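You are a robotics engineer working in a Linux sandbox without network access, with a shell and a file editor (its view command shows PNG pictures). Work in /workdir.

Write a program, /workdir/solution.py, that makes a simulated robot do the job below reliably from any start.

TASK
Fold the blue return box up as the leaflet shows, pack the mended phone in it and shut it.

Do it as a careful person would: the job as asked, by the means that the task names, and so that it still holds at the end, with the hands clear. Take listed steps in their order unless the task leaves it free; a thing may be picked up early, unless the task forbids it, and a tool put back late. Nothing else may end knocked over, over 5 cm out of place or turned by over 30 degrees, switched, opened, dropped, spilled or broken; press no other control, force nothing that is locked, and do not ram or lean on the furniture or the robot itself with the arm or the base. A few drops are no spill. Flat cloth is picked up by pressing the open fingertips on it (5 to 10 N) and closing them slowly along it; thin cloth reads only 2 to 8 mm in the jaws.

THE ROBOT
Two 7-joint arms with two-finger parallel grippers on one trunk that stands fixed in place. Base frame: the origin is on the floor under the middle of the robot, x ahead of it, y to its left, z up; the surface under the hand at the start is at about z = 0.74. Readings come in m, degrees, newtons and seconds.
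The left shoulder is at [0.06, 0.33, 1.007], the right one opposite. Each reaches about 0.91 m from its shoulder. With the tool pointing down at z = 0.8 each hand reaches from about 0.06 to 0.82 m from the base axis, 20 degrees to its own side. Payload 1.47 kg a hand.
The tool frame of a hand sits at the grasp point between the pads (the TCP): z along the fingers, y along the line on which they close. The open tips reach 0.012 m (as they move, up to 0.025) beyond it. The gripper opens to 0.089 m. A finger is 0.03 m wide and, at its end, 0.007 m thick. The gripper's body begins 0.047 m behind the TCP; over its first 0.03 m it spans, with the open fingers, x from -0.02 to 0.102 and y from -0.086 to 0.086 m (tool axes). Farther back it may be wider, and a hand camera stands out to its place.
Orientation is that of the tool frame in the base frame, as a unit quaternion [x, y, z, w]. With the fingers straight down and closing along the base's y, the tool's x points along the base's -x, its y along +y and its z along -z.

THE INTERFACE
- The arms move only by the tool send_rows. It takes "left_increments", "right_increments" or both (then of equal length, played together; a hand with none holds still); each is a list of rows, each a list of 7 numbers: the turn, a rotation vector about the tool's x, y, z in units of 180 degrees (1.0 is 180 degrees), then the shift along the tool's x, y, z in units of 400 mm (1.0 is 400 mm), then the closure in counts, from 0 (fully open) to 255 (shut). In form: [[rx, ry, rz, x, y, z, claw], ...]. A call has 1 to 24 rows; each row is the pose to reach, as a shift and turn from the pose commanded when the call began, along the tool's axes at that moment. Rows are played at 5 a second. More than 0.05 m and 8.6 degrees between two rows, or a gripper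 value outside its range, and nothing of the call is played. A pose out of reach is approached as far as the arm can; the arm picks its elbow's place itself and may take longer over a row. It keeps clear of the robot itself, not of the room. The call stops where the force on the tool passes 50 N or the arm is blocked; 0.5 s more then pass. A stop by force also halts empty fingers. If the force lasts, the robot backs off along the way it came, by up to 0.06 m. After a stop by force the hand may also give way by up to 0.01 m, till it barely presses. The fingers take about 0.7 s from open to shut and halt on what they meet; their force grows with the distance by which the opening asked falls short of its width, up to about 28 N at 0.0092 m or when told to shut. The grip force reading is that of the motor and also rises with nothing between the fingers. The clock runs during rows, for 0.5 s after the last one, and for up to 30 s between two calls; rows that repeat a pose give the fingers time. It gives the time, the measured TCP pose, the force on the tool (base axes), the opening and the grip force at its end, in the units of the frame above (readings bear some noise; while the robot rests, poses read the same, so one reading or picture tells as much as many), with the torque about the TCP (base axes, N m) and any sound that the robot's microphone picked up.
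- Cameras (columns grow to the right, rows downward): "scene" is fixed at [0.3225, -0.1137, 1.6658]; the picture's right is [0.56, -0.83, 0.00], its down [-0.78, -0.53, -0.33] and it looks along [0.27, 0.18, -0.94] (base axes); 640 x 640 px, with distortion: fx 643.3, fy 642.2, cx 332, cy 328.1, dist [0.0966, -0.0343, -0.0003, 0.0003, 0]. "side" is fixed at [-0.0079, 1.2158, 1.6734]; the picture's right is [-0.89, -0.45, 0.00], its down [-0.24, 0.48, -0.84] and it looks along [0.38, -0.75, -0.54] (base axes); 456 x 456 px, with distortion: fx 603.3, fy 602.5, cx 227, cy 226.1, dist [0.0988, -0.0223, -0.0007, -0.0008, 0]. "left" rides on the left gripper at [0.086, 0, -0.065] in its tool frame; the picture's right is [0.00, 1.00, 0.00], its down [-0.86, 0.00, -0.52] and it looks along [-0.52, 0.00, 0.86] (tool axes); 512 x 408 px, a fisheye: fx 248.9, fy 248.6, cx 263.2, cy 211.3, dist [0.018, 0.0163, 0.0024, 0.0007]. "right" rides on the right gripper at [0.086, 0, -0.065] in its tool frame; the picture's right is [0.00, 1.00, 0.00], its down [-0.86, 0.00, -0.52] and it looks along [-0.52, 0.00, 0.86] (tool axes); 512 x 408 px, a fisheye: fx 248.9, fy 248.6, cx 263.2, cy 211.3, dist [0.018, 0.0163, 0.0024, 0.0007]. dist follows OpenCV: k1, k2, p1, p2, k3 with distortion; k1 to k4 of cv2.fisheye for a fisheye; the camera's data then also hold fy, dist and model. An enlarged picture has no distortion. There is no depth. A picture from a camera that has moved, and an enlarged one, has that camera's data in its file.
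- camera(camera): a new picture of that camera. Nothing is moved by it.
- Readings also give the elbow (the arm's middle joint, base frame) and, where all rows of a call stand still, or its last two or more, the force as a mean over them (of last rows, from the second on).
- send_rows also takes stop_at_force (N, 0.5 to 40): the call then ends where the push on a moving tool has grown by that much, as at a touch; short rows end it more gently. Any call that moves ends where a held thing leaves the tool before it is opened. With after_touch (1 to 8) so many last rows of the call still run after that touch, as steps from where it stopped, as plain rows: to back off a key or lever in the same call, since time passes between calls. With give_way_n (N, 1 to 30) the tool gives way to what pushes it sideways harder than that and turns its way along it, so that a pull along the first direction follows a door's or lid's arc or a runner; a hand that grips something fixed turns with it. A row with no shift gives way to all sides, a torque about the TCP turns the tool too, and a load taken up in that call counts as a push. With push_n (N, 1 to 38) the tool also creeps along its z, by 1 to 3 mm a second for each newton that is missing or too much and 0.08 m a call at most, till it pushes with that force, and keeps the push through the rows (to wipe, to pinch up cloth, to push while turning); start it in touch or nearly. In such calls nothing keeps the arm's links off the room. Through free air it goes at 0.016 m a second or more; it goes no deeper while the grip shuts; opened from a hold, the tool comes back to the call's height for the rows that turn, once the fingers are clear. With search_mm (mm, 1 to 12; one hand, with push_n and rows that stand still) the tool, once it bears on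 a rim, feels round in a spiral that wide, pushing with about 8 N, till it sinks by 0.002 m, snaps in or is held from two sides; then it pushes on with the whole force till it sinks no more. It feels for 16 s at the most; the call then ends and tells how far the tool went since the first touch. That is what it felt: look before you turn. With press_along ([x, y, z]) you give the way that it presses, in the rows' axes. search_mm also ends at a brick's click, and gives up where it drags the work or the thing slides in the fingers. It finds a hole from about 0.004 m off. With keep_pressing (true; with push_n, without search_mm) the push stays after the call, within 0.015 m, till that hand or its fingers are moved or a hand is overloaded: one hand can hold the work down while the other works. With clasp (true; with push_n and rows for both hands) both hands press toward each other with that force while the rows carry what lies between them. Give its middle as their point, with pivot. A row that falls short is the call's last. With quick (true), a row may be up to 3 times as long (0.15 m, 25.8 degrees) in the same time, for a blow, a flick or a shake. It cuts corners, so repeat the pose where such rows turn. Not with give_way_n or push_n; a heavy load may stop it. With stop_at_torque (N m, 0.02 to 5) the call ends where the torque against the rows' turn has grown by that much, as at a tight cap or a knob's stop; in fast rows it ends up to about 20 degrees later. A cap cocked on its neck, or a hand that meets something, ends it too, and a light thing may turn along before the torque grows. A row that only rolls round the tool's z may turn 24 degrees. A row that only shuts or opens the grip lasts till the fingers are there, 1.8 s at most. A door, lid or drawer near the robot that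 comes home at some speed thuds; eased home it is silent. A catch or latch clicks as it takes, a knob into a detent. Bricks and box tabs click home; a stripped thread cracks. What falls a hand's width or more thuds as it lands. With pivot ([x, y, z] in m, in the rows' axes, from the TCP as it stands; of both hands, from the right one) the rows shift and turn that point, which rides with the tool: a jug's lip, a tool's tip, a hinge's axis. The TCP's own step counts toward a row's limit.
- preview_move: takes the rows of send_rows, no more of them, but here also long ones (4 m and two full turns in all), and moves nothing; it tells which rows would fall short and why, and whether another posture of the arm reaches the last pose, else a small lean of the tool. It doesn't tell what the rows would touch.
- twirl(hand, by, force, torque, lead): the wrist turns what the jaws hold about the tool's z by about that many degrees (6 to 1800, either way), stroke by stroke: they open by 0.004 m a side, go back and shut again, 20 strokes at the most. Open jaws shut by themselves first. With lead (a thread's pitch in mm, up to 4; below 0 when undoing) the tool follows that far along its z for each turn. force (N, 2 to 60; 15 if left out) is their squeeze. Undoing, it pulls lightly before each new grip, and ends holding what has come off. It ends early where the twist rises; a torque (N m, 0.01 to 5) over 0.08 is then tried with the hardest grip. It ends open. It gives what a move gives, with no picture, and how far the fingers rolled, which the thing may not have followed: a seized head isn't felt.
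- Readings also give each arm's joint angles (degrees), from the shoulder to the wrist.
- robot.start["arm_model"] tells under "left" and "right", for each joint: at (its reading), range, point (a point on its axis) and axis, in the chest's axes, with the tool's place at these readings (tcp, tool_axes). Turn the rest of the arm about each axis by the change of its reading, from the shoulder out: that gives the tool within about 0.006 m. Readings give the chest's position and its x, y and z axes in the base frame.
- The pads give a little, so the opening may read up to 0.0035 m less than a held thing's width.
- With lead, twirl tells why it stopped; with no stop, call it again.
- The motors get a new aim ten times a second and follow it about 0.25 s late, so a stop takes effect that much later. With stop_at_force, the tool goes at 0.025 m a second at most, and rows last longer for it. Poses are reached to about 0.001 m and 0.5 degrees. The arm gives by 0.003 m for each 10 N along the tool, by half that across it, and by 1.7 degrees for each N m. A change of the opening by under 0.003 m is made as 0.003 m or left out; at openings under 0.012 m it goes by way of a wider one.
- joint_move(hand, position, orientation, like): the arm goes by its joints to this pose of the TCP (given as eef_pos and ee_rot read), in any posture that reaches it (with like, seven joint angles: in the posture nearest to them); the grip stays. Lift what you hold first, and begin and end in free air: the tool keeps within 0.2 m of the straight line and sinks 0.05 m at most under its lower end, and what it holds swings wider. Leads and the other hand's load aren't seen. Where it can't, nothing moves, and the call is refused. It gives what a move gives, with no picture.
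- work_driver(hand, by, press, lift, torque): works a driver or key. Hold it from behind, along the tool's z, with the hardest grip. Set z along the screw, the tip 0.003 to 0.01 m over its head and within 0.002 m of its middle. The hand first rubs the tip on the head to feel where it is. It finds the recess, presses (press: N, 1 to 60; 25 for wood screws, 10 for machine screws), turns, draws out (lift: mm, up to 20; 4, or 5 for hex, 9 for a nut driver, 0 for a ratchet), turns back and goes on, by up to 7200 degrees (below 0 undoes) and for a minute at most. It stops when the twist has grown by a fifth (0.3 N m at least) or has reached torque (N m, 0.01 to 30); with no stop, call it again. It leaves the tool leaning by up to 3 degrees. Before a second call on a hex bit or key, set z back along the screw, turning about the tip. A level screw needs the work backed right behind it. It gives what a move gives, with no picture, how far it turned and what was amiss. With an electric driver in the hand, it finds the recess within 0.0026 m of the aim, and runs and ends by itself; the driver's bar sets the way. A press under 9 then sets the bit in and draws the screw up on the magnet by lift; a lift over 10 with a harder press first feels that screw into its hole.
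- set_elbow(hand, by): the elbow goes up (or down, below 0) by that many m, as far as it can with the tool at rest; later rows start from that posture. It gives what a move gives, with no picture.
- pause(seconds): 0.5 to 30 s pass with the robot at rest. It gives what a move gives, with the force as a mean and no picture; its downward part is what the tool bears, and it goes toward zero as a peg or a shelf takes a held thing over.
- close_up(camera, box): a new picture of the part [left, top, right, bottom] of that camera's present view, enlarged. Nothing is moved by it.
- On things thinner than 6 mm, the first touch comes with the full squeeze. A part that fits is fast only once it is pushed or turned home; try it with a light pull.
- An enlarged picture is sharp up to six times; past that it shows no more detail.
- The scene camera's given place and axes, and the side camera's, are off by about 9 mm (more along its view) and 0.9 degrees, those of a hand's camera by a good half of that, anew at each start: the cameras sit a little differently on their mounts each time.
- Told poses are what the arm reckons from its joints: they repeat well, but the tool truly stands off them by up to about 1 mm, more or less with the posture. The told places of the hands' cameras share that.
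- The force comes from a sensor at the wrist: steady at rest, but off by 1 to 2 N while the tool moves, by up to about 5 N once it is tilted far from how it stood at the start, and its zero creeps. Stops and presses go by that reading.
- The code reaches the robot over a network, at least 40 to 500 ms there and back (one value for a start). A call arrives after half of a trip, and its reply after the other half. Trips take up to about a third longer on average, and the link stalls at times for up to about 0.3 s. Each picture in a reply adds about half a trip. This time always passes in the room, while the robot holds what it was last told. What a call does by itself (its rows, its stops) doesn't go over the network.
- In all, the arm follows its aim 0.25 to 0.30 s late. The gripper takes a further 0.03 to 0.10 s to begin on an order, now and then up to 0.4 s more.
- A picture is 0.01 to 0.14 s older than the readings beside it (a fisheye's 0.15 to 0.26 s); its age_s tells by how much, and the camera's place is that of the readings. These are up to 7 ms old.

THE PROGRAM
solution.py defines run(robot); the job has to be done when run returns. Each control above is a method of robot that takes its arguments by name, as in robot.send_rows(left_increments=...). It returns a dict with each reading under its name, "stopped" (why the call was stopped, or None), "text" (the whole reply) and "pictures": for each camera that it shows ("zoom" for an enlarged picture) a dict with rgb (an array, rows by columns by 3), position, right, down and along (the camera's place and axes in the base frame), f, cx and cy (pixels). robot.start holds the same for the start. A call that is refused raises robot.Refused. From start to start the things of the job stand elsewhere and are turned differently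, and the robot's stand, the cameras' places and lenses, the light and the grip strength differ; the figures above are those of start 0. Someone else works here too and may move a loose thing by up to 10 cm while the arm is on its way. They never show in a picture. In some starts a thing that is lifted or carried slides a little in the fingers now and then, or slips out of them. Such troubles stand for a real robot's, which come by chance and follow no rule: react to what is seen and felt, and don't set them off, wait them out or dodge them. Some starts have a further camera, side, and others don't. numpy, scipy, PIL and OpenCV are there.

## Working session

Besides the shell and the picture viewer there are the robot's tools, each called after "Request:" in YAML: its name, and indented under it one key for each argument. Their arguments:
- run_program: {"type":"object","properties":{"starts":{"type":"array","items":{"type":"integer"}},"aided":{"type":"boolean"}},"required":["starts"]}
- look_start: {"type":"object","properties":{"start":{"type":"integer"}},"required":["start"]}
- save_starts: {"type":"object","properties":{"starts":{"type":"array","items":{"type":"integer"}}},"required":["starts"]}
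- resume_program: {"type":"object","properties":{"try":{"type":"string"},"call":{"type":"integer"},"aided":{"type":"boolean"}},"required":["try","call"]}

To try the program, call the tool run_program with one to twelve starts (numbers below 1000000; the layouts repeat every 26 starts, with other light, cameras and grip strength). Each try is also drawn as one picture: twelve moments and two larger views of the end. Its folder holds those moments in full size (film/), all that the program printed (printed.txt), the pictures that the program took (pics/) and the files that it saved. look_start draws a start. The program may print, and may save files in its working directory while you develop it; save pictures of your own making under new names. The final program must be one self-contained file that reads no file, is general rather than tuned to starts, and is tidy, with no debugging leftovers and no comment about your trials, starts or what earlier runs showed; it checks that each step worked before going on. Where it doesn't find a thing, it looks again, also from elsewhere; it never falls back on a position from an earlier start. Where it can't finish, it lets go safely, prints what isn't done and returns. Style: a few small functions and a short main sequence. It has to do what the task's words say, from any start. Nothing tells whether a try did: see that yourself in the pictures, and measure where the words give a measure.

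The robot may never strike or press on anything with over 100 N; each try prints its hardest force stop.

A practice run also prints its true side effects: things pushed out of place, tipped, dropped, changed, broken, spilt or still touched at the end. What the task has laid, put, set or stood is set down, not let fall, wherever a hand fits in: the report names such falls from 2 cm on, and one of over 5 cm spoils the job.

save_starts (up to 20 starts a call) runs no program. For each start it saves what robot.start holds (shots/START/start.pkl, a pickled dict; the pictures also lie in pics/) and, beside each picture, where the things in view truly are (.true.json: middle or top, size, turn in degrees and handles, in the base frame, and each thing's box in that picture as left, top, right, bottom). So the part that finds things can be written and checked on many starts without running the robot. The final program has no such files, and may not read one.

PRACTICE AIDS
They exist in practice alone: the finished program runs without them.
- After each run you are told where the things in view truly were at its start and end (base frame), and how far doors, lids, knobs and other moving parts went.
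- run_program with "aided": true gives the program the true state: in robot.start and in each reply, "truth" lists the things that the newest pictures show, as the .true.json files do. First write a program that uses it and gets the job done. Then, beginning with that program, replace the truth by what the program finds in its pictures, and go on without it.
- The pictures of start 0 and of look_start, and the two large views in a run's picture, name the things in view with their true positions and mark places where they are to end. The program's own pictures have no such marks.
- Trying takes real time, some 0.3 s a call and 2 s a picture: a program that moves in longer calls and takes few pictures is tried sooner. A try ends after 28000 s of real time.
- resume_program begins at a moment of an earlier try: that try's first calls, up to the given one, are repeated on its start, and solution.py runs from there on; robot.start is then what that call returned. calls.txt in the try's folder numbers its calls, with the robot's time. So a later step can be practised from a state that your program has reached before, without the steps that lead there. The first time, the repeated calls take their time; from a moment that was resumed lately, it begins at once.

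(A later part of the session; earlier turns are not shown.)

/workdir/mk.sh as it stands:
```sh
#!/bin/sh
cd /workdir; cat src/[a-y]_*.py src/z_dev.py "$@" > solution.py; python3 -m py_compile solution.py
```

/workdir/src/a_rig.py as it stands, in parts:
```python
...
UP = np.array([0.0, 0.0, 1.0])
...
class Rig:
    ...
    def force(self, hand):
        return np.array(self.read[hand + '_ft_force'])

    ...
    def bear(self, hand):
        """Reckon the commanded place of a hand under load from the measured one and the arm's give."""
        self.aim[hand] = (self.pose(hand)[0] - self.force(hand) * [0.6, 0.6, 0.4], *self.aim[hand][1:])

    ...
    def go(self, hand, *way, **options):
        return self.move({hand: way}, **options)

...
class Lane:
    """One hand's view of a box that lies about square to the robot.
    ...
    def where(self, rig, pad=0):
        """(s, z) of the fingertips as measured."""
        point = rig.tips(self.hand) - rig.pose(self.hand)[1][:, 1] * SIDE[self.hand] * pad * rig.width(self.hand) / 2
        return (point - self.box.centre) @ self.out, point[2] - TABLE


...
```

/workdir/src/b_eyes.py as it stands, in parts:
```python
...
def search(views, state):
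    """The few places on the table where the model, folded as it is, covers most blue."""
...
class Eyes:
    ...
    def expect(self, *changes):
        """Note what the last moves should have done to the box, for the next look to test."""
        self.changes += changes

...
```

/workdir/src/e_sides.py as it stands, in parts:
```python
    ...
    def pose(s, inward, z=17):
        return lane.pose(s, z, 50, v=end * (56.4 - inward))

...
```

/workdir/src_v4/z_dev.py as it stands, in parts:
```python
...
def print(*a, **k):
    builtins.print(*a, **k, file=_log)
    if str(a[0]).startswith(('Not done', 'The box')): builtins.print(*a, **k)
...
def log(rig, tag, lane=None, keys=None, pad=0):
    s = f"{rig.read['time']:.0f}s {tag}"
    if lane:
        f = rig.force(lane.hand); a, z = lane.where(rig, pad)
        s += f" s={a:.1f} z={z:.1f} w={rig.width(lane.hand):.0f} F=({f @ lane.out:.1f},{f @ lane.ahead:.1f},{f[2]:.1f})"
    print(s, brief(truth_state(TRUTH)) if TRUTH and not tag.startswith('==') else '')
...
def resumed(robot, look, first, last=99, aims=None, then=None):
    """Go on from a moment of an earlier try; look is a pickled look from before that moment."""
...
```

Request:
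resume_program:
  try: "096_start43"
  call: 242
  aided: true

```text
start 43: the program ran to its end; ended at 387 s after 20 calls; force stops 0; side effects: return box back is still touched; return box right back ear is still touched; picture: runs/102_start43/film.png
truly, at the start (base frame, m): blue return box middle [0.548, 0.087, 0.741], turned -11.0 degrees; mended phone middle [0.434, -0.169, 0.748], turned -131.0 degrees; blue return box inside top [0.549, 0.091, 0.743], turned -11.0 degrees; blue return box left lid wing middle [0.475, 0.265, 0.741], turned to 0.0 degrees (shut 90.0, open 0.0); blue return box left back ear middle [0.445, 0.187, 0.741], turned to 0.0 degrees (shut 90.0, open 0.0); blue return box lid middle [0.577, 0.244, 0.741], turned to -0.0 degrees (shut 90.0, open 0.0); blue return box left front ear middle [0.416, 0.031, 0.741], turned to -0.0 degrees (shut 90.0, open 0.0); blue return box front wall middle [0.533, 0.008, 0.741], turned to 0.0 degrees (shut 90.0, open 0.0); blue return box back wall middle [0.563, 0.166, 0.741], turned to -0.0 degrees (shut 90.0, open 0.0); blue return box tuck flap middle [0.591, 0.318, 0.741], turned to -0.0 degrees (shut 90.0, open 0.0); blue return box left outer wall middle [0.428, 0.11, 0.741], turned to 0.0 degrees (shut 90.0, open 0.0); blue return box left wall top middle [0.401, 0.115, 0.741], turned to 0.0 degrees (shut 90.0, open 0.0); blue return box left inner wall middle [0.374, 0.12, 0.741], turned to 0.0 degrees (shut 90.0, open 0.0); blue return box right front ear middle [0.651, -0.013, 0.741], turned to -0.0 degrees (shut 90.0, open 0.0); blue return box right lid wing middle [0.68, 0.226, 0.741], turned to 0.0 degrees (shut 90.0, open 0.0); blue return box right back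 ear middle [0.68, 0.143, 0.741], turned to 0.0 degrees (shut 90.0, open 0.0)
truly, at the end (base frame, m): blue return box middle [0.504, 0.063, 0.746], turned 90.0 degrees; mended phone middle [0.523, -0.294, 0.748], turned -90.0 degrees; blue return box inside top [0.5, 0.063, 0.747], turned 90.0 degrees; blue return box right back ear middle [0.446, 0.183, 0.763], turned to -0.0 degrees (shut 90.0, open 0.0); blue return box left inner wall middle [0.505, -0.041, 0.803], turned to 73.7 degrees (shut 90.0, open 0.0); blue return box left wall top middle [0.505, -0.063, 0.793], turned to 33.2 degrees (shut 90.0, open 0.0); blue return box left back ear middle [0.473, -0.032, 0.773], turned to 86.6 degrees (shut 90.0, open 0.0); blue return box right outer wall middle [0.503, 0.186, 0.741], turned to 2.5 degrees (shut 90.0, open 0.0); blue return box left outer wall middle [0.505, -0.049, 0.77], turned to 52.2 degrees (shut 90.0, open 0.0); blue return box left lid wing middle [0.428, -0.037, 0.851], turned to 0.3 degrees (shut 90.0, open 0.0); blue return box right lid wing middle [0.426, 0.171, 0.842], turned to 0.1 degrees (shut 90.0, open 0.0); blue return box left front ear middle [0.539, -0.033, 0.775], turned to 83.0 degrees (shut 90.0, open 0.0); blue return box right wall top middle [0.503, 0.213, 0.742], turned to 0.5 degrees (shut 90.0, open 0.0); blue return box right inner wall middle [0.503, 0.24, 0.742], turned to 0.3 degrees (shut 90.0, open 0.0); blue return box back wall middle [0.447, 0.064, 0.77], turned to 89.8 degrees (shut 90.0, open 0.0); blue return box lid middle [0.428, 0.067, 0.845], turned to -20.7 degrees (shut 90.0, open 0.0)
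truly, parts that move: blue return box left lid wing turns from 90 (shut) to 0 (open) degrees: 0 at the start, 0 to 0.4 on the way, 0.3 at the end; blue return box left back ear turns from 90 (shut) to 0 (open) degrees: 0 at the start, -4.5 to 149 on the way, 86.6 at the end; blue return box lid turns from 90 (shut) to 0 (open) degrees: -0 at the start, -43.7 to 9.6 on the way, -20.7 at the end; blue return box left front ear turns from 90 (shut) to 0 (open) degrees: -0 at the start, -28.4 to 144 on the way, 83 at the end; blue return box front wall turns from 90 (shut) to 0 (open) degrees: 0 at the start, -0.4 to 146.9 on the way, 84.7 at the end; blue return box back wall turns from 90 (shut) to 0 (open) degrees: -0 at the start, -0 to 136.7 on the way, 89.8 at the end; blue return box tuck flap turns from 90 (shut) to 0 (open) degrees: -0 at the start, -0.2 to 2.1 on the way, -0.2 at the end; blue return box left outer wall turns from 90 (shut) to 0 (open) degrees: 0 at the start, -0.1 to 90.6 on the way, 52.2 at the end
```

```bash
cd /workdir; cat runs/102*/log.txt | cut -c1-200
```

```text
357s LOOK0 0.70 [505,66,91] fw=82 bw=91 l=-22 lfe=86 lbe=84 low=12 lwt=6 liw=23 rfe=-13 | err (0.8,0.5,-0.2) lfe=86/0 lbe=84/0
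364s rising s=79.8 z=70.8 w=0 F=(1.3,-0.0,0.3) [504,65,91] fw=83 bw=90 l=-21 lfe=90 lbe=90 low=90 lwt=13 liw=40 rfe=-13
368s astride s=63.1 z=42.8 w=56 F=(0.2,0.2,2.1) [505,65,91] fw=83 bw=90 l=-21 lfe=90 lbe=90 low=90 lwt=20 liw=93 rfe=-13
369s half s=59.7 z=23.0 w=45 F=(-0.1,-0.1,1.5) [504,65,91] fw=82 bw=90 l=-21 lfe=88 lbe=89 low=85 lwt=16 liw=110 rfe=-13
  STOP stopped in row 4 (right hand): the held thing left the too
372s rolled s=68.1 z=9.2 w=35 F=(-1.5,-1.2,0.6) [504,63,91] fw=84 bw=90 l=-21 lfe=89 lbe=89 low=88 lwt=16 liw=126 rfe=-13
375s closing s=95.0 z=11.1 w=15 F=(-1.0,0.3,-3.3) [504,63,91] fw=84 bw=90 l=-21 lfe=90 lbe=90 low=91 lwt=45 liw=126 rfe=-13
376s closed s=96.0 z=11.8 w=9 F=(2.0,0.9,-4.7) [504,65,91] fw=85 bw=90 l=-21 lfe=90 lbe=90 low=91 lwt=57 liw=122 rfe=-13
378s down 11 s=95.6 z=9.6 w=9 F=(2.1,1.0,-3.2) [504,65,91] fw=85 bw=90 l=-21 lfe=90 lbe=90 low=91 lwt=58 liw=121 rfe=-13
379s down 8 s=95.5 z=7.7 w=9 F=(2.5,0.6,-1.5) [504,65,91] fw=85 bw=90 l=-21 lfe=90 lbe=90 low=91 lwt=58 liw=121 rfe=-13
380s down 5 s=95.1 z=6.1 w=9 F=(3.1,0.1,0.4) [505,66,91] fw=85 bw=90 l=-21 lfe=90 lbe=90 low=90 lwt=59 liw=120 rfe=-13
381s down 2 s=94.8 z=5.0 w=9 F=(3.6,-0.8,4.9) [505,66,91] fw=85 bw=90 l=-21 lfe=90 lbe=90 low=90 lwt=59 liw=120 rfe=-13
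382s down -1 s=94.7 z=5.0 w=9 F=(4.9,-2.8,9.6) [505,66,91] fw=85 bw=90 l=-21 lfe=90 lbe=90 low=90 lwt=60 liw=120 rfe=-13
384s down -4 s=94.5 z=5.0 w=9 F=(5.2,-3.8,14.1) [505,66,91] fw=85 bw=90 l=-21 lfe=90 lbe=90 low=90 lwt=60 liw=120 rfe=-13
387s free s=95.1 z=69.5 w=36 F=(-0.3,0.0,-0.3) [503,63,90] fw=85 bw=90 l=-21 lfe=83 lbe=87 low=52 lwt=33 liw=74 rfe=-13
```

```bash
cd /workdir; cat > dev/peaks.py <<'E'
import sys,glob,re
for pat in sys.argv[1:]:
  for f in sorted(glob.glob(f'/workdir/runs/{pat}*/log.txt')):
    side=0; out=''
    for l in open(f):
        if '== locking' in l: side+=1
        m=re.search(r'err \((\S+),(\S+),',l)
        if m: err=m.group(2)
        m=re.match(r'\d+s (rising|peak|corner) s=(\S+) z=(\S+) w=(\S+) F=\((\S+),(\S+),(\S+)\)(.*)',l)
        if m:
            a=dict(re.findall(r'(\w+)=(-?\d+)',m.group(8))); p='lr'[min(side,1)]; g=lambda n:a.get(p+n,'0'); t=m.group(1)
            if t=='rising': out=f.split('/')[3].replace('_start','.')+f' {p} e{err} {g("ow")}/{g("wt")}/{g("iw")}'
            else: out+=f' | {m.group(2)},{m.group(3)} F{float(m.group(5)):.0f},{float(m.group(7)):.0f} {g("ow")}/{g("wt")}/{g("iw")}'
            if t=='corner': print(out)
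E
python3 dev/peaks.py 084 088 096 099
```

```text
084.27 l e0.2 87/13/35 | 89.3,54.1 F7,15 91/68/26 | 78.4,41.8 F2,19 88/99/35
084.27 r e-0.5 85/30/11 | 87.6,51.6 F8,15 91/92/8 | 78.1,43.2 F-0,17 90/99/28
084.29 l e1.7 88/17/26 | 86.5,51.7 F6,16 91/94/22 | 78.6,42.0 F5,20 91/100/32
084.29 r e1.0 84/20/28 | 90.2,54.4 F7,17 91/60/20 | 85.3,48.5 F4,20 91/99/20
084.30 l e0.5 83/32/13 | 88.5,52.0 F8,17 91/79/10 | 85.1,49.3 F10,20 91/90/9
084.30 r e-0.9 85/27/12 | 90.3,52.9 F7,18 91/75/9 | 85.5,48.9 F6,19 91/99/9
084.32 l e-1.2 88/13/24 | 87.7,52.7 F8,14 91/82/20 | 82.9,47.9 F8,18 91/94/24
084.32 r e-1.5 84/34/9 | 87.4,51.3 F6,15 91/99/7 | 78.4,43.1 F-0,19 91/99/27
084.35 l e-0.2 83/18/35 | 87.7,51.9 F7,17 91/84/24 | 83.6,48.0 F8,18 91/92/28
084.35 r e-1.8 87/16/26 | 87.5,50.8 F6,17 91/99/21 | 79.9,42.6 F2,20 91/99/33
088.34 l e-0.5 85/20/29 | 87.2,51.9 F8,16 91/91/20 | 78.0,43.6 F3,21 90/98/32
088.34 r e-1.1 87/28/9 | 88.7,51.0 F8,18 91/99/7 | 78.6,41.9 F1,21 91/101/28
088.36 l e0.7 87/14/33 | 87.8,51.4 F5,14 91/98/24 | 78.8,43.0 F4,20 91/99/32
088.36 r e-0.5 79/40/12 | 82.7,51.1 F2,21 89/96/11 | 77.3,43.0 F1,20 91/99/26
088.37 l e1.3 86/16/29 | 89.7,53.4 F7,15 91/73/22 | 79.3,43.0 F4,20 91/99/34
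088.37 r e-0.3 83/34/11 | 89.5,51.9 F6,17 91/88/8 | 85.3,48.3 F8,19 91/99/11
088.38 l e2.6 81/40/19 | 83.0,51.6 F6,22 91/91/16 | 73.7,38.3 F-2,15 90/100/30
088.38 r e0.8 82/24/26 | 89.2,53.7 F6,17 91/67/18 | 84.6,48.7 F6,21 91/99/18
088.40 l e0.1 85/31/12 | 87.2,52.0 F8,16 91/82/9 | 84.9,49.4 F9,20 91/91/12
088.40 r e-0.3 84/37/10 | 88.2,51.2 F7,18 91/99/8 | 77.8,41.6 F-0,21 91/101/26
088.41 l e0.9 87/26/11 | 85.6,51.0 F8,17 91/97/9 | 76.1,41.6 F4,20 91/100/27
088.41 r e-0.7 85/30/10 | 89.5,52.1 F8,17 91/85/8 | 78.9,43.2 F-0,14 91/100/23
096.42 l e1.3 89/10/30 | 87.8,51.5 F8,11 91/95/25 | 78.7,42.7 F5,20 91/98/33
096.42 r e1.0 86/27/10 | 89.6,52.2 F6,17 91/81/8 | 85.4,48.2 F6,19 91/99/9
096.43 l e0.4 86/14/35 | 87.4,52.2 F7,18 91/86/26 | 78.0,43.3 F2,19 91/96/36
096.43 r e0.1 82/33/11 | 89.2,51.8 F7,18 91/87/8 | 84.6,47.9 F8,21 91/99/11
096.45 l e0.8 88/17/22 | 86.0,51.1 F6,16 91/98/18 | 78.0,41.7 F4,21 91/100/31
096.45 r e0.6 83/26/16 | 91.7,53.9 F7,19 91/54/12 | 87.1,49.2 F6,19 91/99/12
096.46 l e-0.2 84/14/38 | 87.7,51.9 F4,13 91/92/26 | 79.2,43.2 F4,20 91/98/35
096.46 r e-0.4 83/37/11 | 89.4,51.6 F6,18 91/96/7 | 79.8,44.1 F-1,15 91/100/24
096.47 l e0.4 86/16/28 | 89.2,53.9 F8,14 91/69/21 | 78.6,42.4 F0,10 88/98/34
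096.47 r e0.0 88/15/24 | 90.2,53.4 F5,16 91/73/19 | 79.7,43.4 F-0,22 90/99/34
096.49 l e1.7 85/15/39 | 86.3,51.4 F5,15 91/97/27 | 79.0,43.0 F5,19 91/98/35
096.49 r e0.5 87/14/26 | 89.2,52.3 F7,16 91/87/21 | 79.8,43.4 F1,21 90/99/37
096.50 l e0.4 85/16/33 | 87.4,51.3 F5,14 91/97/23 | 78.0,42.6 F4,19 91/99/32
096.50 r e-0.3 81/37/12 | 88.8,51.7 F8,18 91/90/8 | 84.9,48.3 F6,19 91/99/10
096.51 l e-0.4 86/16/24 | 88.2,52.5 F7,16 91/77/19 | 84.1,49.6 F9,20 91/91/18
096.51 r e-1.0 89/23/11 | 88.5,51.2 F7,18 91/99/9 | 78.7,41.6 F0,20 91/101/27
099.1015 l e1.5 89/11/32 | 84.8,49.9 F6,15 91/97/28 | 78.5,41.2 F6,21 91/100/33
099.1015 r e0.5 82/36/14 | 88.4,52.5 F7,18 91/78/10 | 84.8,49.0 F5,20 91/99/10
099.1019 l e-1.0 81/15/43 | 84.9,51.6 F2,15 90/78/33 | 77.9,42.3 F4,18 91/94/41
099.1019 r e0.2 87/29/10 | 89.9,51.8 F6,18 91/90/8 | 80.2,44.1 F-1,16 91/100/23
099.1036 l e1.5 87/13/29 | 87.8,53.1 F8,16 91/78/25 | 77.5,41.5 F2,18 90/98/34
099.1036 r e-0.6 84/28/19 | 90.4,52.2 F8,16 91/82/13 | 80.6,43.1 F0,19 90/99/32
```

```bash
cd /workdir; tail -3 runs/102_start43/calls.txt; cat > dev/x1.py <<'E'

def run(robot):
    def then(rig, eyes):
        hand = 'right'; rig.aim['left'] = (*rig.pose('left'), 0); rig.bear('left')
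        eyes.expect({'left outer wall': 52, 'left wall top': 33, 'left inner wall': 74})
        box = eyes.box()
        lane = Lane(box, hand, -12)
        def tip(*points):
            return [lane.pose(s, z, lean, width, -1) for s, z, lean, width in points]
        rig.go(hand, lane.pose(225, 100, 35), lane.pose(225, 30, 35), lane.pose(210, 18, 35), step=25)
        way = ((135, 9), (124, 26), (108, 38), (103, 46), (98, 58))
        for s, z in way:
            rig.go(hand, lane.pose(s, z, 35), step=12)
            log(rig, 'rising', lane, K, -1)
        rig.go(hand, *[rig.aim[hand]] * 10, push_n=20, along=rig.aim[hand][1][:, 2], keep_pressing=True)
        log(rig, 'peak', lane, K, -1)
        s, z = lane.where(rig)
        rig.go(hand, *tip((s, z, 20, 0), *[(s - 2, z - 2, 5, 0)] * 5), swing=4, push_n=20, along=rig.aim[hand][1][:, 2])
        log(rig, 'corner', lane, K, -1)
        rig.bear(hand)
        rig.go(hand, *tip((86, 49, 0, 0), (83, 50, -8, 8), (80, 51, -8, 32), (77, 50, -6, 52), (62, 42, 0, 57)), step=4, gape=5)
        log(rig, 'astride', lane, K, -1)
        rig.bear(hand)
        rig.go(hand, *tip((58, 33, 0, 53), (60, 24, 0, 44)), step=5)
        log(rig, 'half', lane, K, -1)
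        rig.go(hand, *tip((67, 22, 0, 37), (77, 22, 0, 28), (83, 22, 0, 21), (89, 22, 0, 12)), step=4, gape=4)
        log(rig, 'closing', lane, K)
        rig.go(hand, *[lane.pose(95, 22)] * 3, step=3)
        log(rig, 'closed', lane, K)
        for z in (18, 14, 10, 6, 2, -2):
            rig.go(hand, *[lane.pose(95, z)] * 2, step=3)
            log(rig, f'down {z}', lane, K)
            if rig.force(hand)[2] > 32: break
        rig.go(hand, lane.pose(95, 11, 0, 36), gape=6)
        rig.go(hand, lane.pose(95, 70, 0, 36), step=20)
        log(rig, 'free', lane, K)
    resumed(robot, '/workdir/runs/102_start43/look000.pkl', 99, aims={'left': 0, 'right': 36}, then=then)
E
./mk.sh dev/x1.py
```

```text
260 383.6 s send_rows
261 385.6 s send_rows
262 386.9 s send_rows
```

Request:
resume_program:
  try: "102_start43"
  call: 262
  aided: true

```text
start 43: the program ran to its end; ended at 426 s after 24 calls; force stops 0; side effects: return box back is still touched; return box right dust is still touched; return box right back ear is still touched; return box left side is still touched; return box left roll is still touched; return box left inner is still touched; picture: runs/103_start43/film.png
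truly, at the start (base frame, m): blue return box middle [0.548, 0.087, 0.741], turned -11.0 degrees; mended phone middle [0.434, -0.169, 0.748], turned -131.0 degrees; blue return box inside top [0.549, 0.091, 0.743], turned -11.0 degrees; blue return box left lid wing middle [0.475, 0.265, 0.741], turned to 0.0 degrees (shut 90.0, open 0.0); blue return box left back ear middle [0.445, 0.187, 0.741], turned to 0.0 degrees (shut 90.0, open 0.0); blue return box lid middle [0.577, 0.244, 0.741], turned to -0.0 degrees (shut 90.0, open 0.0); blue return box left front ear middle [0.416, 0.031, 0.741], turned to -0.0 degrees (shut 90.0, open 0.0); blue return box front wall middle [0.533, 0.008, 0.741], turned to 0.0 degrees (shut 90.0, open 0.0); blue return box back wall middle [0.563, 0.166, 0.741], turned to -0.0 degrees (shut 90.0, open 0.0); blue return box tuck flap middle [0.591, 0.318, 0.741], turned to -0.0 degrees (shut 90.0, open 0.0); blue return box left outer wall middle [0.428, 0.11, 0.741], turned to 0.0 degrees (shut 90.0, open 0.0); blue return box left wall top middle [0.401, 0.115, 0.741], turned to 0.0 degrees (shut 90.0, open 0.0); blue return box left inner wall middle [0.374, 0.12, 0.741], turned to 0.0 degrees (shut 90.0, open 0.0); blue return box right front ear middle [0.651, -0.013, 0.741], turned to -0.0 degrees (shut 90.0, open 0.0); blue return box right lid wing middle [0.68, 0.226, 0.741], turned to 0.0 degrees (shut 90.0, open 0.0); blue return box right back ear middle [0.68, 0.143, 0.741], turned to 0.0 degrees (shut 90.0, open 0.0)
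truly, at the end (base frame, m): blue return box middle [0.505, 0.055, 0.774], turned 91.0 degrees; mended phone middle [0.523, -0.294, 0.748], turned -90.0 degrees; blue return box inside top [0.501, 0.055, 0.776], turned 91.0 degrees; blue return box left inner wall middle [0.503, -0.027, 0.841], turned to 123.2 degrees (shut 90.0, open 0.0); blue return box right back ear middle [0.447, 0.175, 0.767], turned to 0.5 degrees (shut 90.0, open 0.0); blue return box left back ear middle [0.473, -0.034, 0.814], turned to 88.9 degrees (shut 90.0, open 0.0); blue return box left outer wall middle [0.504, -0.044, 0.82], turned to 69.7 degrees (shut 90.0, open 0.0); blue return box left wall top middle [0.503, -0.048, 0.847], turned to -3.3 degrees (shut 90.0, open 0.0); blue return box left front ear middle [0.537, -0.033, 0.82], turned to 87.7 degrees (shut 90.0, open 0.0); blue return box right outer wall middle [0.504, 0.175, 0.749], turned to 2.5 degrees (shut 90.0, open 0.0); blue return box right lid wing middle [0.426, 0.177, 0.847], turned to 0.4 degrees (shut 90.0, open 0.0); blue return box right wall top middle [0.503, 0.202, 0.745], turned to 7.4 degrees (shut 90.0, open 0.0); blue return box left lid wing middle [0.428, -0.026, 0.892], turned to 0.3 degrees (shut 90.0, open 0.0); blue return box right inner wall middle [0.503, 0.229, 0.744], turned to 2.6 degrees (shut 90.0, open 0.0); blue return box back wall middle [0.448, 0.059, 0.795], turned to 92.4 degrees (shut 90.0, open 0.0); blue return box front wall middle [0.56, 0.061, 0.801], turned to 88.9 degrees (shut 90.0, open 0.0)
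truly, parts that move: blue return box left lid wing turns from 90 (shut) to 0 (open) degrees: 0 at the start, 0 to 0.3 on the way, 0.3 at the end; blue return box left back ear turns from 90 (shut) to 0 (open) degrees: 0 at the start, 0 to 126.3 on the way, 88.9 at the end; blue return box lid turns from 90 (shut) to 0 (open) degrees: -0 at the start, -20.7 to -0 on the way, -20.7 at the end; blue return box left front ear turns from 90 (shut) to 0 (open) degrees: -0 at the start, -0 to 105 on the way, 87.7 at the end; blue return box front wall turns from 90 (shut) to 0 (open) degrees: 0 at the start, 0 to 89.2 on the way, 88.9 at the end; blue return box back wall turns from 90 (shut) to 0 (open) degrees: -0 at the start, -0 to 92.4 on the way, 92.4 at the end; blue return box tuck flap turns from 90 (shut) to 0 (open) degrees: -0 at the start, -0 to -0 on the way, -0 at the end; blue return box left outer wall turns from 90 (shut) to 0 (open) degrees: 0 at the start, 0 to 91.8 on the way, 69.7 at the end
```

```bash
cd /workdir; cat runs/103*/log.txt | cut -c1-200
```

```text
388s LOOK0 0.47 [504,65,90] fw=84 bw=91 l=-21 lfe=86 lbe=84 low=50 lwt=26 liw=74 rfe=-14 | err (0.3,2.5,-0.7) fw=84/0 lwt=26/33 rfe=-14/0
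395s rising s=134.2 z=10.1 w=0 F=(-0.5,-0.2,-0.3) [503,62,90] bw=90 l=-21 lfe=83 lbe=86 low=41 lwt=25 liw=60 rfe=-13
396s rising s=124.0 z=26.4 w=0 F=(-0.0,-0.3,-1.0) [503,63,91] bw=90 l=-21 lfe=84 lbe=87 low=60 lwt=26 liw=60 rfe=-13
397s rising s=108.6 z=39.0 w=0 F=(0.8,-0.1,-1.2) [504,64,91] bw=90 l=-21 lfe=89 lbe=89 low=87 lwt=26 liw=60 rfe=-13
398s rising s=104.5 z=46.3 w=0 F=(2.4,-0.3,-1.9) [504,64,91] bw=90 l=-21 lfe=90 lbe=90 low=90 lwt=26 liw=60 rfe=-13
399s rising s=101.1 z=57.1 w=0 F=(3.9,0.3,-2.6) [505,65,91] tilt=4 bw=90 l=-21 lfe=90 lbe=90 low=90 lwt=28 liw=60 rfe=-13
402s peak s=92.9 z=42.9 w=0 F=(17.0,-0.4,11.2) [509,74,93] bw=89 l=-21 lfe=102 lbe=115 low=92 lwt=28 liw=60 rfe=-13
405s corner s=92.0 z=44.2 w=0 F=(23.2,3.9,18.1) [508,77,92] bw=90 l=-21 lfe=105 lbe=126 low=92 lwt=68 liw=40 rfe=-13
410s astride s=64.0 z=38.4 w=56 F=(-0.2,-0.1,1.3) [504,64,90] bw=90 l=-21 lfe=93 lbe=89 low=77 lwt=41 liw=84 rfe=-13
411s half s=56.9 z=29.4 w=50 F=(3.3,-3.5,8.6) [506,66,91] bw=90 l=-21 lfe=88 lbe=89 low=82 lwt=10 liw=100 rfe=-13
414s closing s=93.0 z=27.0 w=49 F=(-0.8,-0.8,3.4) [506,65,91] fw=86 bw=90 l=-21 lfe=87 lbe=88 low=70 lwt=16 liw=106 rfe=-13
415s closed s=93.0 z=27.0 w=49 F=(-0.5,-3.3,6.1) [506,65,91] fw=86 bw=90 l=-21 lfe=87 lbe=88 low=70 lwt=16 liw=106 rfe=-13
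416s down 18 s=93.0 z=26.9 w=49 F=(1.8,-4.6,11.3) [506,65,91] fw=86 bw=90 l=-21 lfe=87 lbe=88 low=70 lwt=16 liw=106 rfe=-13
418s down 14 s=92.3 z=26.7 w=49 F=(3.4,-7.0,17.8) [506,65,92] fw=86 bw=90 l=-21 lfe=88 lbe=88 low=70 lwt=16 liw=106 rfe=-13
419s down 10 s=91.3 z=24.2 w=49 F=(2.3,-7.1,20.4) [506,65,92] fw=86 bw=89 l=-21 lfe=90 lbe=88 low=72 lwt=14 liw=108 rfe=-13
420s down 6 s=87.7 z=18.5 w=49 F=(-3.4,-1.9,14.8) [506,65,92] fw=88 bw=90 l=-21 lfe=96 lbe=88 low=77 lwt=4 liw=119 rfe=-13
421s down 2 s=87.2 z=16.1 w=48 F=(-4.6,-1.8,16.8) [506,65,92] fw=89 bw=90 l=-21 lfe=96 lbe=89 low=78 liw=122 rfe=-13
423s down -2 s=86.5 z=10.9 w=47 F=(-5.9,-0.4,14.1) [506,65,92] fw=89 bw=90 l=-21 lfe=96 lbe=89 low=79 liw=123 rfe=-13
426s free s=91.8 z=65.6 w=46 F=(-6.9,0.1,-11.0) [504,55,91] tilt=13 fw=89 bw=92 l=-21 lfe=88 lbe=89 low=70 lwt=-3 liw=123 rfe=-13 rwt=7
```

```bash
cd /workdir; cat > dev/x1.py <<'E'

def run(robot):
    def then(rig, eyes):
        hand = 'right'; rig.aim['left'] = (*rig.pose('left'), 0); rig.bear('left')
        eyes.expect({'left outer wall': 52, 'left wall top': 33, 'left inner wall': 74})
        box = eyes.box()
        lane = Lane(box, hand, -12)
        def tip(*points):
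            return [lane.pose(s, z, lean, width, -1) for s, z, lean, width in points]
        rig.go(hand, lane.pose(225, 100, 35), lane.pose(225, 30, 35), lane.pose(210, 18, 35), step=25)
        rig.go(hand, *[lane.pose(s, z, 35) for s, z in ((135, 9), (124, 26), (110, 38), (106, 46))], step=12)
        for p in ((100, 56, 35, 8), (95, 60, 35, 8), (92, 60, 35, 8)):
            rig.go(hand, *tip(p), step=4)
            log(rig, 'rising', lane, K, -1)
        for k in range(3):
            rig.go(hand, *[rig.aim[hand]] * 5, push_n=20, along=-UP - 0.35 * lane.out, keep_pressing=True)
            log(rig, 'peak', lane, K, -1)
        s, z = lane.where(rig, -1)
        rig.go(hand, *tip((s, z, 20, 8), *[(s - 2, z - 2, 5, 8)] * 5), swing=4, push_n=20, along=-UP - 0.35 * lane.out)
        log(rig, 'corner', lane, K, -1)
    resumed(robot, '/workdir/runs/102_start43/look000.pkl', 99, aims={'left': 0, 'right': 36}, then=then)
E
./mk.sh dev/x1.py
```

```text
(no output)
```

Request:
resume_program:
  try: "102_start43"
  call: 262
  aided: true

```text
start 43: the program ran to its end; ended at 409 s after 14 calls; force stops 0; side effects: return box back is still touched; return box right back ear is still touched; return box left side is still touched; return box left roll is still touched; picture: runs/104_start43/film.png
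truly, at the start (base frame, m): blue return box middle [0.548, 0.087, 0.741], turned -11.0 degrees; mended phone middle [0.434, -0.169, 0.748], turned -131.0 degrees; blue return box inside top [0.549, 0.091, 0.743], turned -11.0 degrees; blue return box left lid wing middle [0.475, 0.265, 0.741], turned to 0.0 degrees (shut 90.0, open 0.0); blue return box left back ear middle [0.445, 0.187, 0.741], turned to 0.0 degrees (shut 90.0, open 0.0); blue return box lid middle [0.577, 0.244, 0.741], turned to -0.0 degrees (shut 90.0, open 0.0); blue return box left front ear middle [0.416, 0.031, 0.741], turned to -0.0 degrees (shut 90.0, open 0.0); blue return box front wall middle [0.533, 0.008, 0.741], turned to 0.0 degrees (shut 90.0, open 0.0); blue return box back wall middle [0.563, 0.166, 0.741], turned to -0.0 degrees (shut 90.0, open 0.0); blue return box tuck flap middle [0.591, 0.318, 0.741], turned to -0.0 degrees (shut 90.0, open 0.0); blue return box left outer wall middle [0.428, 0.11, 0.741], turned to 0.0 degrees (shut 90.0, open 0.0); blue return box left wall top middle [0.401, 0.115, 0.741], turned to 0.0 degrees (shut 90.0, open 0.0); blue return box left inner wall middle [0.374, 0.12, 0.741], turned to 0.0 degrees (shut 90.0, open 0.0); blue return box right front ear middle [0.651, -0.013, 0.741], turned to -0.0 degrees (shut 90.0, open 0.0); blue return box right lid wing middle [0.68, 0.226, 0.741], turned to 0.0 degrees (shut 90.0, open 0.0); blue return box right back ear middle [0.68, 0.143, 0.741], turned to 0.0 degrees (shut 90.0, open 0.0)
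truly, at the end (base frame, m): blue return box middle [0.507, 0.074, 0.741], turned 92.0 degrees; mended phone middle [0.523, -0.294, 0.748], turned -90.0 degrees; blue return box inside top [0.503, 0.074, 0.743], turned 92.0 degrees; blue return box right back ear middle [0.446, 0.191, 0.764], turned to 1.1 degrees (shut 90.0, open 0.0); blue return box left wall top middle [0.511, -0.019, 0.79], turned to 80.3 degrees (shut 90.0, open 0.0); blue return box left outer wall middle [0.511, -0.023, 0.766], turned to 91.4 degrees (shut 90.0, open 0.0); blue return box left inner wall middle [0.51, 0.006, 0.782], turned to 30.1 degrees (shut 90.0, open 0.0); blue return box left back ear middle [0.476, -0.012, 0.764], turned to 113.5 degrees (shut 90.0, open 0.0); blue return box left front ear middle [0.546, -0.015, 0.767], turned to 100.2 degrees (shut 90.0, open 0.0); blue return box right outer wall middle [0.503, 0.197, 0.742], turned to 1.0 degrees (shut 90.0, open 0.0); blue return box left lid wing middle [0.434, -0.033, 0.842], turned to 0.3 degrees (shut 90.0, open 0.0); blue return box right lid wing middle [0.426, 0.175, 0.842], turned to 0.1 degrees (shut 90.0, open 0.0); blue return box right wall top middle [0.502, 0.224, 0.742], turned to 0.6 degrees (shut 90.0, open 0.0); blue return box right inner wall middle [0.501, 0.251, 0.743], turned to 0.3 degrees (shut 90.0, open 0.0); blue return box back wall middle [0.451, 0.072, 0.766], turned to 89.4 degrees (shut 90.0, open 0.0); blue return box right front ear middle [0.567, 0.195, 0.763], turned to -13.4 degrees (shut 90.0, open 0.0)
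truly, parts that move: blue return box left lid wing turns from 90 (shut) to 0 (open) degrees: 0 at the start, 0 to 0.3 on the way, 0.3 at the end; blue return box left back ear turns from 90 (shut) to 0 (open) degrees: 0 at the start, 0 to 113.5 on the way, 113.5 at the end; blue return box lid turns from 90 (shut) to 0 (open) degrees: -0 at the start, -20.7 to -0 on the way, -20.7 at the end; blue return box left front ear turns from 90 (shut) to 0 (open) degrees: -0 at the start, -0 to 100.2 on the way, 100.2 at the end; blue return box front wall turns from 90 (shut) to 0 (open) degrees: 0 at the start, 0 to 0 on the way, 0 at the end; blue return box back wall turns from 90 (shut) to 0 (open) degrees: -0 at the start, -0 to 90 on the way, 89.4 at the end; blue return box tuck flap turns from 90 (shut) to 0 (open) degrees: -0 at the start, -0 to -0 on the way, -0 at the end; blue return box left outer wall turns from 90 (shut) to 0 (open) degrees: 0 at the start, 0 to 91.4 on the way, 91.4 at the end
```

```bash
cd /workdir; cat runs/104*/log.txt | cut -c1-200
```

```text
388s LOOK0 0.46 [504,65,90] fw=84 bw=91 l=-22 lfe=86 lbe=84 low=51 lwt=25 liw=73 rfe=-13 | err (0.3,2.1,-0.7) fw=84/0 lwt=25/33 rfe=-13/0
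398s rising s=100.2 z=56.9 w=8 F=(1.2,-0.0,-1.4) [504,64,91] bw=90 l=-21 lfe=90 lbe=90 low=90 lwt=27 liw=61 rfe=-13
399s rising s=95.3 z=61.4 w=8 F=(1.7,0.1,-0.1) [504,64,91] bw=90 l=-21 lfe=90 lbe=90 low=90 lwt=30 liw=61 rfe=-13
399s rising s=92.5 z=61.2 w=8 F=(2.1,0.2,0.8) [504,64,91] bw=90 l=-21 lfe=90 lbe=90 low=90 lwt=33 liw=61 rfe=-13
401s peak s=89.4 z=51.2 w=9 F=(9.5,-2.3,13.9) [506,68,92] bw=89 l=-21 lfe=97 lbe=104 low=91 lwt=38 liw=61 rfe=-13
403s peak s=88.6 z=50.7 w=10 F=(10.6,-3.4,18.2) [506,68,92] bw=89 l=-21 lfe=100 lbe=111 low=91 lwt=38 liw=61 rfe=-13
  STOP stopped in row 5 (right hand): the held thing left the too
405s peak s=89.4 z=45.9 w=8 F=(5.4,-0.8,3.5) [507,71,92] bw=90 l=-21 lfe=94 lbe=98 low=91 lwt=34 liw=61 rfe=-13
409s corner s=84.8 z=42.9 w=11 F=(14.9,0.1,22.3) [507,74,92] bw=89 l=-21 lfe=100 lbe=114 low=91 lwt=80 liw=30 rfe=-13
```

```bash
cd /workdir; cat > dev/x1.py <<'E'

def run(robot):
    def then(rig, eyes):
        hand = 'right'; rig.aim['left'] = (*rig.pose('left'), 0); rig.bear('left')
        box = eyes.box()
        lane = Lane(box, hand, -12)
        def tip(*points):
            return [lane.pose(s, z, lean, width, -1) for s, z, lean, width in points]
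        rig.go(hand, lane.pose(225, 100, 35), lane.pose(225, 30, 35), lane.pose(210, 18, 35), step=25)
        way = ((187, 9), (178, 22), (156, 39), (130, 55), (113, 61), (98, 68), (80, 70))
        rig.go(hand, *[lane.pose(s, z, 35) for s, z in way], step=12)
        rig.go(hand, *tip((74, 62, 15, 20), (68, 55, -6, 52), (62, 42, 0, 57)), step=4, gape=5)
        rig.go(hand, *tip((58, 33, 0, 53), (60, 22, 0, 44)), step=5)
        rig.go(hand, *tip((65, 14, 0, 39), (69, 9, 0, 35)), step=5)
        log(rig, 'rolled', lane, K, -1)
        rig.go(hand, *tip((77, 8, 0, 28), (83, 8, 0, 21), (89, 10, 0, 12)), step=4, gape=4)
        log(rig, 'closing', lane, K)
        rig.go(hand, *[lane.pose(95, 11)] * 3, step=3)
        log(rig, 'closed', lane, K)
        rig.go(hand, lane.pose(95, 9, 0, 13), lane.pose(95, 28, 0, 13), step=4)
        log(rig, 'up', lane, K)
        rig.go(hand, *[lane.pose(95, 24, 0, 13)] * 2, lane.pose(95, 24, 0, 7), lane.pose(95, 24, 0, 7), step=4)
        log(rig, 'pinched', lane, K)
        for z in (18, 14, 10, 6, 2, -2, -6):
            rig.go(hand, *[lane.pose(95, z, 0, 7)] * 2, step=3)
            log(rig, f'down {z} {rig.read["right_finger_force"]}', lane, K)
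            if rig.force(hand)[2] > 38: break
        z = lane.where(rig)[1]
        rig.go(hand, lane.pose(95, z - 3, 0, 12), lane.pose(95, z - 3, 0, 12), gape=6)
        log(rig, 'easing', lane, K)
        rig.go(hand, lane.pose(95, 11, 0, 36), gape=6)
        rig.go(hand, lane.pose(95, 70, 0, 36), step=20)
        log(rig, 'free', lane, K)
    resumed(robot, '/workdir/runs/096_start43/look031.pkl', 99, aims={'left': 0, 'right': 0}, then=then)
E
./mk.sh dev/x1.py
```

```text
(no output)
```

Request:
resume_program:
  try: "096_start43"
  call: 242
  aided: true

```text
start 43: the program ran to its end; ended at 393 s after 24 calls; force stops 0; side effects: return box back is still touched; return box right back ear is still touched; return box left roll is still touched; return box left inner is still touched; picture: runs/105_start43/film.png
truly, at the start (base frame, m): blue return box middle [0.548, 0.087, 0.741], turned -11.0 degrees; mended phone middle [0.434, -0.169, 0.748], turned -131.0 degrees; blue return box inside top [0.549, 0.091, 0.743], turned -11.0 degrees; blue return box left lid wing middle [0.475, 0.265, 0.741], turned to 0.0 degrees (shut 90.0, open 0.0); blue return box left back ear middle [0.445, 0.187, 0.741], turned to 0.0 degrees (shut 90.0, open 0.0); blue return box lid middle [0.577, 0.244, 0.741], turned to -0.0 degrees (shut 90.0, open 0.0); blue return box left front ear middle [0.416, 0.031, 0.741], turned to -0.0 degrees (shut 90.0, open 0.0); blue return box front wall middle [0.533, 0.008, 0.741], turned to 0.0 degrees (shut 90.0, open 0.0); blue return box back wall middle [0.563, 0.166, 0.741], turned to -0.0 degrees (shut 90.0, open 0.0); blue return box tuck flap middle [0.591, 0.318, 0.741], turned to -0.0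 degrees (shut 90.0, open 0.0); blue return box left outer wall middle [0.428, 0.11, 0.741], turned to 0.0 degrees (shut 90.0, open 0.0); blue return box left wall top middle [0.401, 0.115, 0.741], turned to 0.0 degrees (shut 90.0, open 0.0); blue return box left inner wall middle [0.374, 0.12, 0.741], turned to 0.0 degrees (shut 90.0, open 0.0); blue return box right front ear middle [0.651, -0.013, 0.741], turned to -0.0 degrees (shut 90.0, open 0.0); blue return box right lid wing middle [0.68, 0.226, 0.741], turned to 0.0 degrees (shut 90.0, open 0.0); blue return box right back ear middle [0.68, 0.143, 0.741], turned to 0.0 degrees (shut 90.0, open 0.0)
truly, at the end (base frame, m): blue return box middle [0.505, 0.062, 0.752], turned 90.0 degrees; mended phone middle [0.523, -0.294, 0.748], turned -90.0 degrees; blue return box inside top [0.501, 0.062, 0.753], turned 90.0 degrees; blue return box right back ear middle [0.448, 0.183, 0.764], turned to 0.3 degrees (shut 90.0, open 0.0); blue return box left inner wall middle [0.505, -0.023, 0.81], turned to 78.2 degrees (shut 90.0, open 0.0); blue return box left wall top middle [0.505, -0.047, 0.81], turned to 34.1 degrees (shut 90.0, open 0.0); blue return box left outer wall middle [0.505, -0.042, 0.783], turned to 70.3 degrees (shut 90.0, open 0.0); blue return box left back ear middle [0.473, -0.032, 0.783], turned to 88.0 degrees (shut 90.0, open 0.0); blue return box left front ear middle [0.539, -0.032, 0.785], turned to 86.4 degrees (shut 90.0, open 0.0); blue return box right outer wall middle [0.504, 0.184, 0.742], turned to 2.6 degrees (shut 90.0, open 0.0); blue return box left lid wing middle [0.428, -0.034, 0.861], turned to 0.3 degrees (shut 90.0, open 0.0); blue return box right lid wing middle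 [0.427, 0.174, 0.843], turned to 0.1 degrees (shut 90.0, open 0.0); blue return box right wall top middle [0.504, 0.211, 0.741], turned to 2.5 degrees (shut 90.0, open 0.0); blue return box right inner wall middle [0.504, 0.238, 0.742], turned to 1.1 degrees (shut 90.0, open 0.0); blue return box back wall middle [0.448, 0.064, 0.776], turned to 89.6 degrees (shut 90.0, open 0.0); blue return box lid middle [0.428, 0.07, 0.851], turned to -20.7 degrees (shut 90.0, open 0.0)
truly, parts that move: blue return box left lid wing turns from 90 (shut) to 0 (open) degrees: 0 at the start, 0 to 0.3 on the way, 0.3 at the end; blue return box left back ear turns from 90 (shut) to 0 (open) degrees: 0 at the start, 0 to 90.1 on the way, 88 at the end; blue return box lid turns from 90 (shut) to 0 (open) degrees: -0 at the start, -20.7 to -0 on the way, -20.7 at the end; blue return box left front ear turns from 90 (shut) to 0 (open) degrees: -0 at the start, -0 to 90.1 on the way, 86.4 at the end; blue return box front wall turns from 90 (shut) to 0 (open) degrees: 0 at the start, 0 to 85.1 on the way, 85.1 at the end; blue return box back wall turns from 90 (shut) to 0 (open) degrees: -0 at the start, -0 to 90.2 on the way, 89.6 at the end; blue return box tuck flap turns from 90 (shut) to 0 (open) degrees: -0 at the start, -0 to -0 on the way, -0 at the end; blue return box left outer wall turns from 90 (shut) to 0 (open) degrees: 0 at the start, 0 to 90.6 on the way, 70.3 at the end
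```

```bash
cd /workdir; cat runs/105*/log.txt | cut -c1-200
```

```text
357s LOOK0 0.71 [505,65,91] fw=82 bw=91 l=-22 lfe=86 lbe=84 low=12 lwt=7 liw=22 rfe=-13 | err (0.8,0.5,-0.2) lfe=86/0 lbe=84/0
  STOP stopped in row 4 (right hand): the held thing left the too
372s rolled s=68.2 z=9.6 w=36 F=(-2.2,-0.7,0.2) [504,63,91] fw=84 bw=90 l=-21 lfe=89 lbe=89 low=88 lwt=16 liw=126 rfe=-13
375s closing s=95.2 z=8.0 w=17 F=(-2.9,-0.1,-1.9) [504,62,91] fw=85 bw=90 l=-21 lfe=90 lbe=90 low=91 lwt=40 liw=128 rfe=-13
377s closed s=95.8 z=8.6 w=9 F=(1.6,0.8,-2.9) [505,64,91] fw=85 bw=90 l=-21 lfe=90 lbe=90 low=91 lwt=57 liw=122 rfe=-13
378s up s=95.2 z=27.7 w=14 F=(-0.7,0.2,-4.0) [504,61,90] tilt=5 fw=85 bw=90 l=-21 lfe=90 lbe=90 low=90 lwt=46 liw=125 rfe=-13
380s pinched s=95.7 z=24.0 w=11 F=(0.5,0.5,-1.8) [504,63,91] tilt=4 fw=85 bw=90 l=-21 lfe=90 lbe=90 low=91 lwt=53 liw=123 rfe=-13
382s down 18 7.8 s=95.8 z=19.2 w=10 F=(0.2,0.5,0.9) [504,64,91] fw=85 bw=90 l=-21 lfe=90 lbe=90 low=91 lwt=56 liw=122 rfe=-13
383s down 14 6.3 s=96.2 z=15.2 w=10 F=(1.7,0.6,2.3) [503,64,91] fw=85 bw=90 l=-21 lfe=90 lbe=90 low=90 lwt=58 liw=121 rfe=-13
384s down 10 5.3 s=96.1 z=11.3 w=10 F=(2.1,0.8,2.6) [504,64,91] fw=85 bw=90 l=-21 lfe=90 lbe=90 low=90 lwt=59 liw=120 rfe=-13
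385s down 6 5.7 s=95.9 z=9.4 w=9 F=(3.9,-0.9,6.8) [504,65,91] fw=85 bw=90 l=-21 lfe=90 lbe=90 low=90 lwt=60 liw=120 rfe=-13
387s down 2 5.3 s=96.0 z=7.3 w=9 F=(3.8,-1.1,8.1) [504,65,91] fw=85 bw=90 l=-21 lfe=90 lbe=90 low=90 lwt=60 liw=119 rfe=-13
388s down -2 5.3 s=95.8 z=3.1 w=9 F=(3.8,-0.6,8.6) [504,65,91] fw=85 bw=90 l=-21 lfe=90 lbe=90 low=90 lwt=61 liw=119 rfe=-13
389s down -6 5.8 s=95.7 z=2.9 w=9 F=(4.8,-2.6,14.8) [504,65,91] fw=85 bw=90 l=-21 lfe=90 lbe=90 low=90 lwt=61 liw=119 rfe=-13
390s easing s=94.6 z=2.3 w=13 F=(1.5,1.3,4.8) [504,65,91] fw=85 bw=90 l=-21 lfe=90 lbe=90 low=90 lwt=60 liw=119 rfe=-13
393s free s=95.8 z=69.8 w=36 F=(0.1,0.2,-0.2) [504,62,90] tilt=5 fw=85 bw=90 l=-21 lfe=86 lbe=88 low=70 lwt=34 liw=78 rfe=-13
```

```bash
cd /workdir; python3 - <<'E'
s=open('dev/x1.py').read()
s=s.replace("lane.pose(95, 24, 0, 7), lane.pose(95, 24, 0, 7), step=4)","lane.pose(95, 24, 0, 0), lane.pose(95, 24, 0, 0), step=4)")
s=s.replace("for z in (18, 14, 10, 6, 2, -2, -6):","for z in (16, 10, 5, 0, -4, -8):").replace("[lane.pose(95, z, 0, 7)] * 2","[lane.pose(95, z, 0, 0)] * 2")
s=s.replace("    rig.go(hand, lane.pose(95, z - 3, 0, 12), lane.pose(95, z - 3, 0, 12), gape=6)","    rig.go(hand, lane.pose(95, z - 3, 0, 0), lane.pose(95, z - 3, 0, 12), lane.pose(95, z - 3, 0, 12), gape=6)")
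open('dev/x1.py','w').write(s)
E
./mk.sh dev/x1.py
```

```text
(no output)
```

Request:
resume_program:
  try: "096_start43"
  call: 242
  aided: true

```text
start 43: the program ran to its end; ended at 393 s after 22 calls; force stops 0; side effects: return box back is still touched; return box right back ear is still touched; picture: runs/106_start43/film.png
truly, at the start (base frame, m): blue return box middle [0.548, 0.087, 0.741], turned -11.0 degrees; mended phone middle [0.434, -0.169, 0.748], turned -131.0 degrees; blue return box inside top [0.549, 0.091, 0.743], turned -11.0 degrees; blue return box left lid wing middle [0.475, 0.265, 0.741], turned to 0.0 degrees (shut 90.0, open 0.0); blue return box left back ear middle [0.445, 0.187, 0.741], turned to 0.0 degrees (shut 90.0, open 0.0); blue return box lid middle [0.577, 0.244, 0.741], turned to -0.0 degrees (shut 90.0, open 0.0); blue return box left front ear middle [0.416, 0.031, 0.741], turned to -0.0 degrees (shut 90.0, open 0.0); blue return box front wall middle [0.533, 0.008, 0.741], turned to 0.0 degrees (shut 90.0, open 0.0); blue return box back wall middle [0.563, 0.166, 0.741], turned to -0.0 degrees (shut 90.0, open 0.0); blue return box tuck flap middle [0.591, 0.318, 0.741], turned to -0.0 degrees (shut 90.0, open 0.0); blue return box left outer wall middle [0.428, 0.11, 0.741], turned to 0.0 degrees (shut 90.0, open 0.0); blue return box left wall top middle [0.401, 0.115, 0.741], turned to 0.0 degrees (shut 90.0, open 0.0); blue return box left inner wall middle [0.374, 0.12, 0.741], turned to 0.0 degrees (shut 90.0, open 0.0); blue return box right front ear middle [0.651, -0.013, 0.741], turned to -0.0 degrees (shut 90.0, open 0.0); blue return box right lid wing middle [0.68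, 0.226, 0.741], turned to 0.0 degrees (shut 90.0, open 0.0); blue return box right back ear middle [0.68, 0.143, 0.741], turned to 0.0 degrees (shut 90.0, open 0.0)
truly, at the end (base frame, m): blue return box middle [0.503, 0.063, 0.742], turned 90.0 degrees; mended phone middle [0.523, -0.294, 0.748], turned -90.0 degrees; blue return box inside top [0.499, 0.063, 0.744], turned 90.0 degrees; blue return box right back ear middle [0.446, 0.182, 0.764], turned to 0.1 degrees (shut 90.0, open 0.0); blue return box left inner wall middle [0.504, -0.043, 0.796], turned to 72.1 degrees (shut 90.0, open 0.0); blue return box left wall top middle [0.504, -0.065, 0.785], turned to 33.7 degrees (shut 90.0, open 0.0); blue return box right outer wall middle [0.502, 0.185, 0.742], turned to 1.0 degrees (shut 90.0, open 0.0); blue return box left lid wing middle [0.428, -0.041, 0.844], turned to 0.3 degrees (shut 90.0, open 0.0); blue return box left back ear middle [0.472, -0.034, 0.766], turned to 86.7 degrees (shut 90.0, open 0.0); blue return box right lid wing middle [0.426, 0.167, 0.842], turned to 0.1 degrees (shut 90.0, open 0.0); blue return box left outer wall middle [0.504, -0.05, 0.762], turned to 52.2 degrees (shut 90.0, open 0.0); blue return box right wall top middle [0.502, 0.213, 0.742], turned to 0.5 degrees (shut 90.0, open 0.0); blue return box left front ear middle [0.539, -0.035, 0.768], turned to 83.0 degrees (shut 90.0, open 0.0); blue return box right inner wall middle [0.502, 0.24, 0.743], turned to 0.3 degrees (shut 90.0, open 0.0); blue return box back wall middle [0.447, 0.063, 0.766], turned to 89.9 degrees (shut 90.0, open 0.0); blue return box lid middle [0.427, 0.063, 0.842], turned to -20.7 degrees (shut 90.0, open 0.0)
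truly, parts that move: blue return box left lid wing turns from 90 (shut) to 0 (open) degrees: 0 at the start, 0 to 0.3 on the way, 0.3 at the end; blue return box left back ear turns from 90 (shut) to 0 (open) degrees: 0 at the start, 0 to 90.1 on the way, 86.7 at the end; blue return box lid turns from 90 (shut) to 0 (open) degrees: -0 at the start, -20.7 to -0 on the way, -20.7 at the end; blue return box left front ear turns from 90 (shut) to 0 (open) degrees: -0 at the start, -0 to 90.1 on the way, 83 at the end; blue return box front wall turns from 90 (shut) to 0 (open) degrees: 0 at the start, 0 to 84.7 on the way, 84.7 at the end; blue return box back wall turns from 90 (shut) to 0 (open) degrees: -0 at the start, -0 to 92 on the way, 89.9 at the end; blue return box tuck flap turns from 90 (shut) to 0 (open) degrees: -0 at the start, -0 to -0 on the way, -0 at the end; blue return box left outer wall turns from 90 (shut) to 0 (open) degrees: 0 at the start, 0 to 90.6 on the way, 52.2 at the end
```

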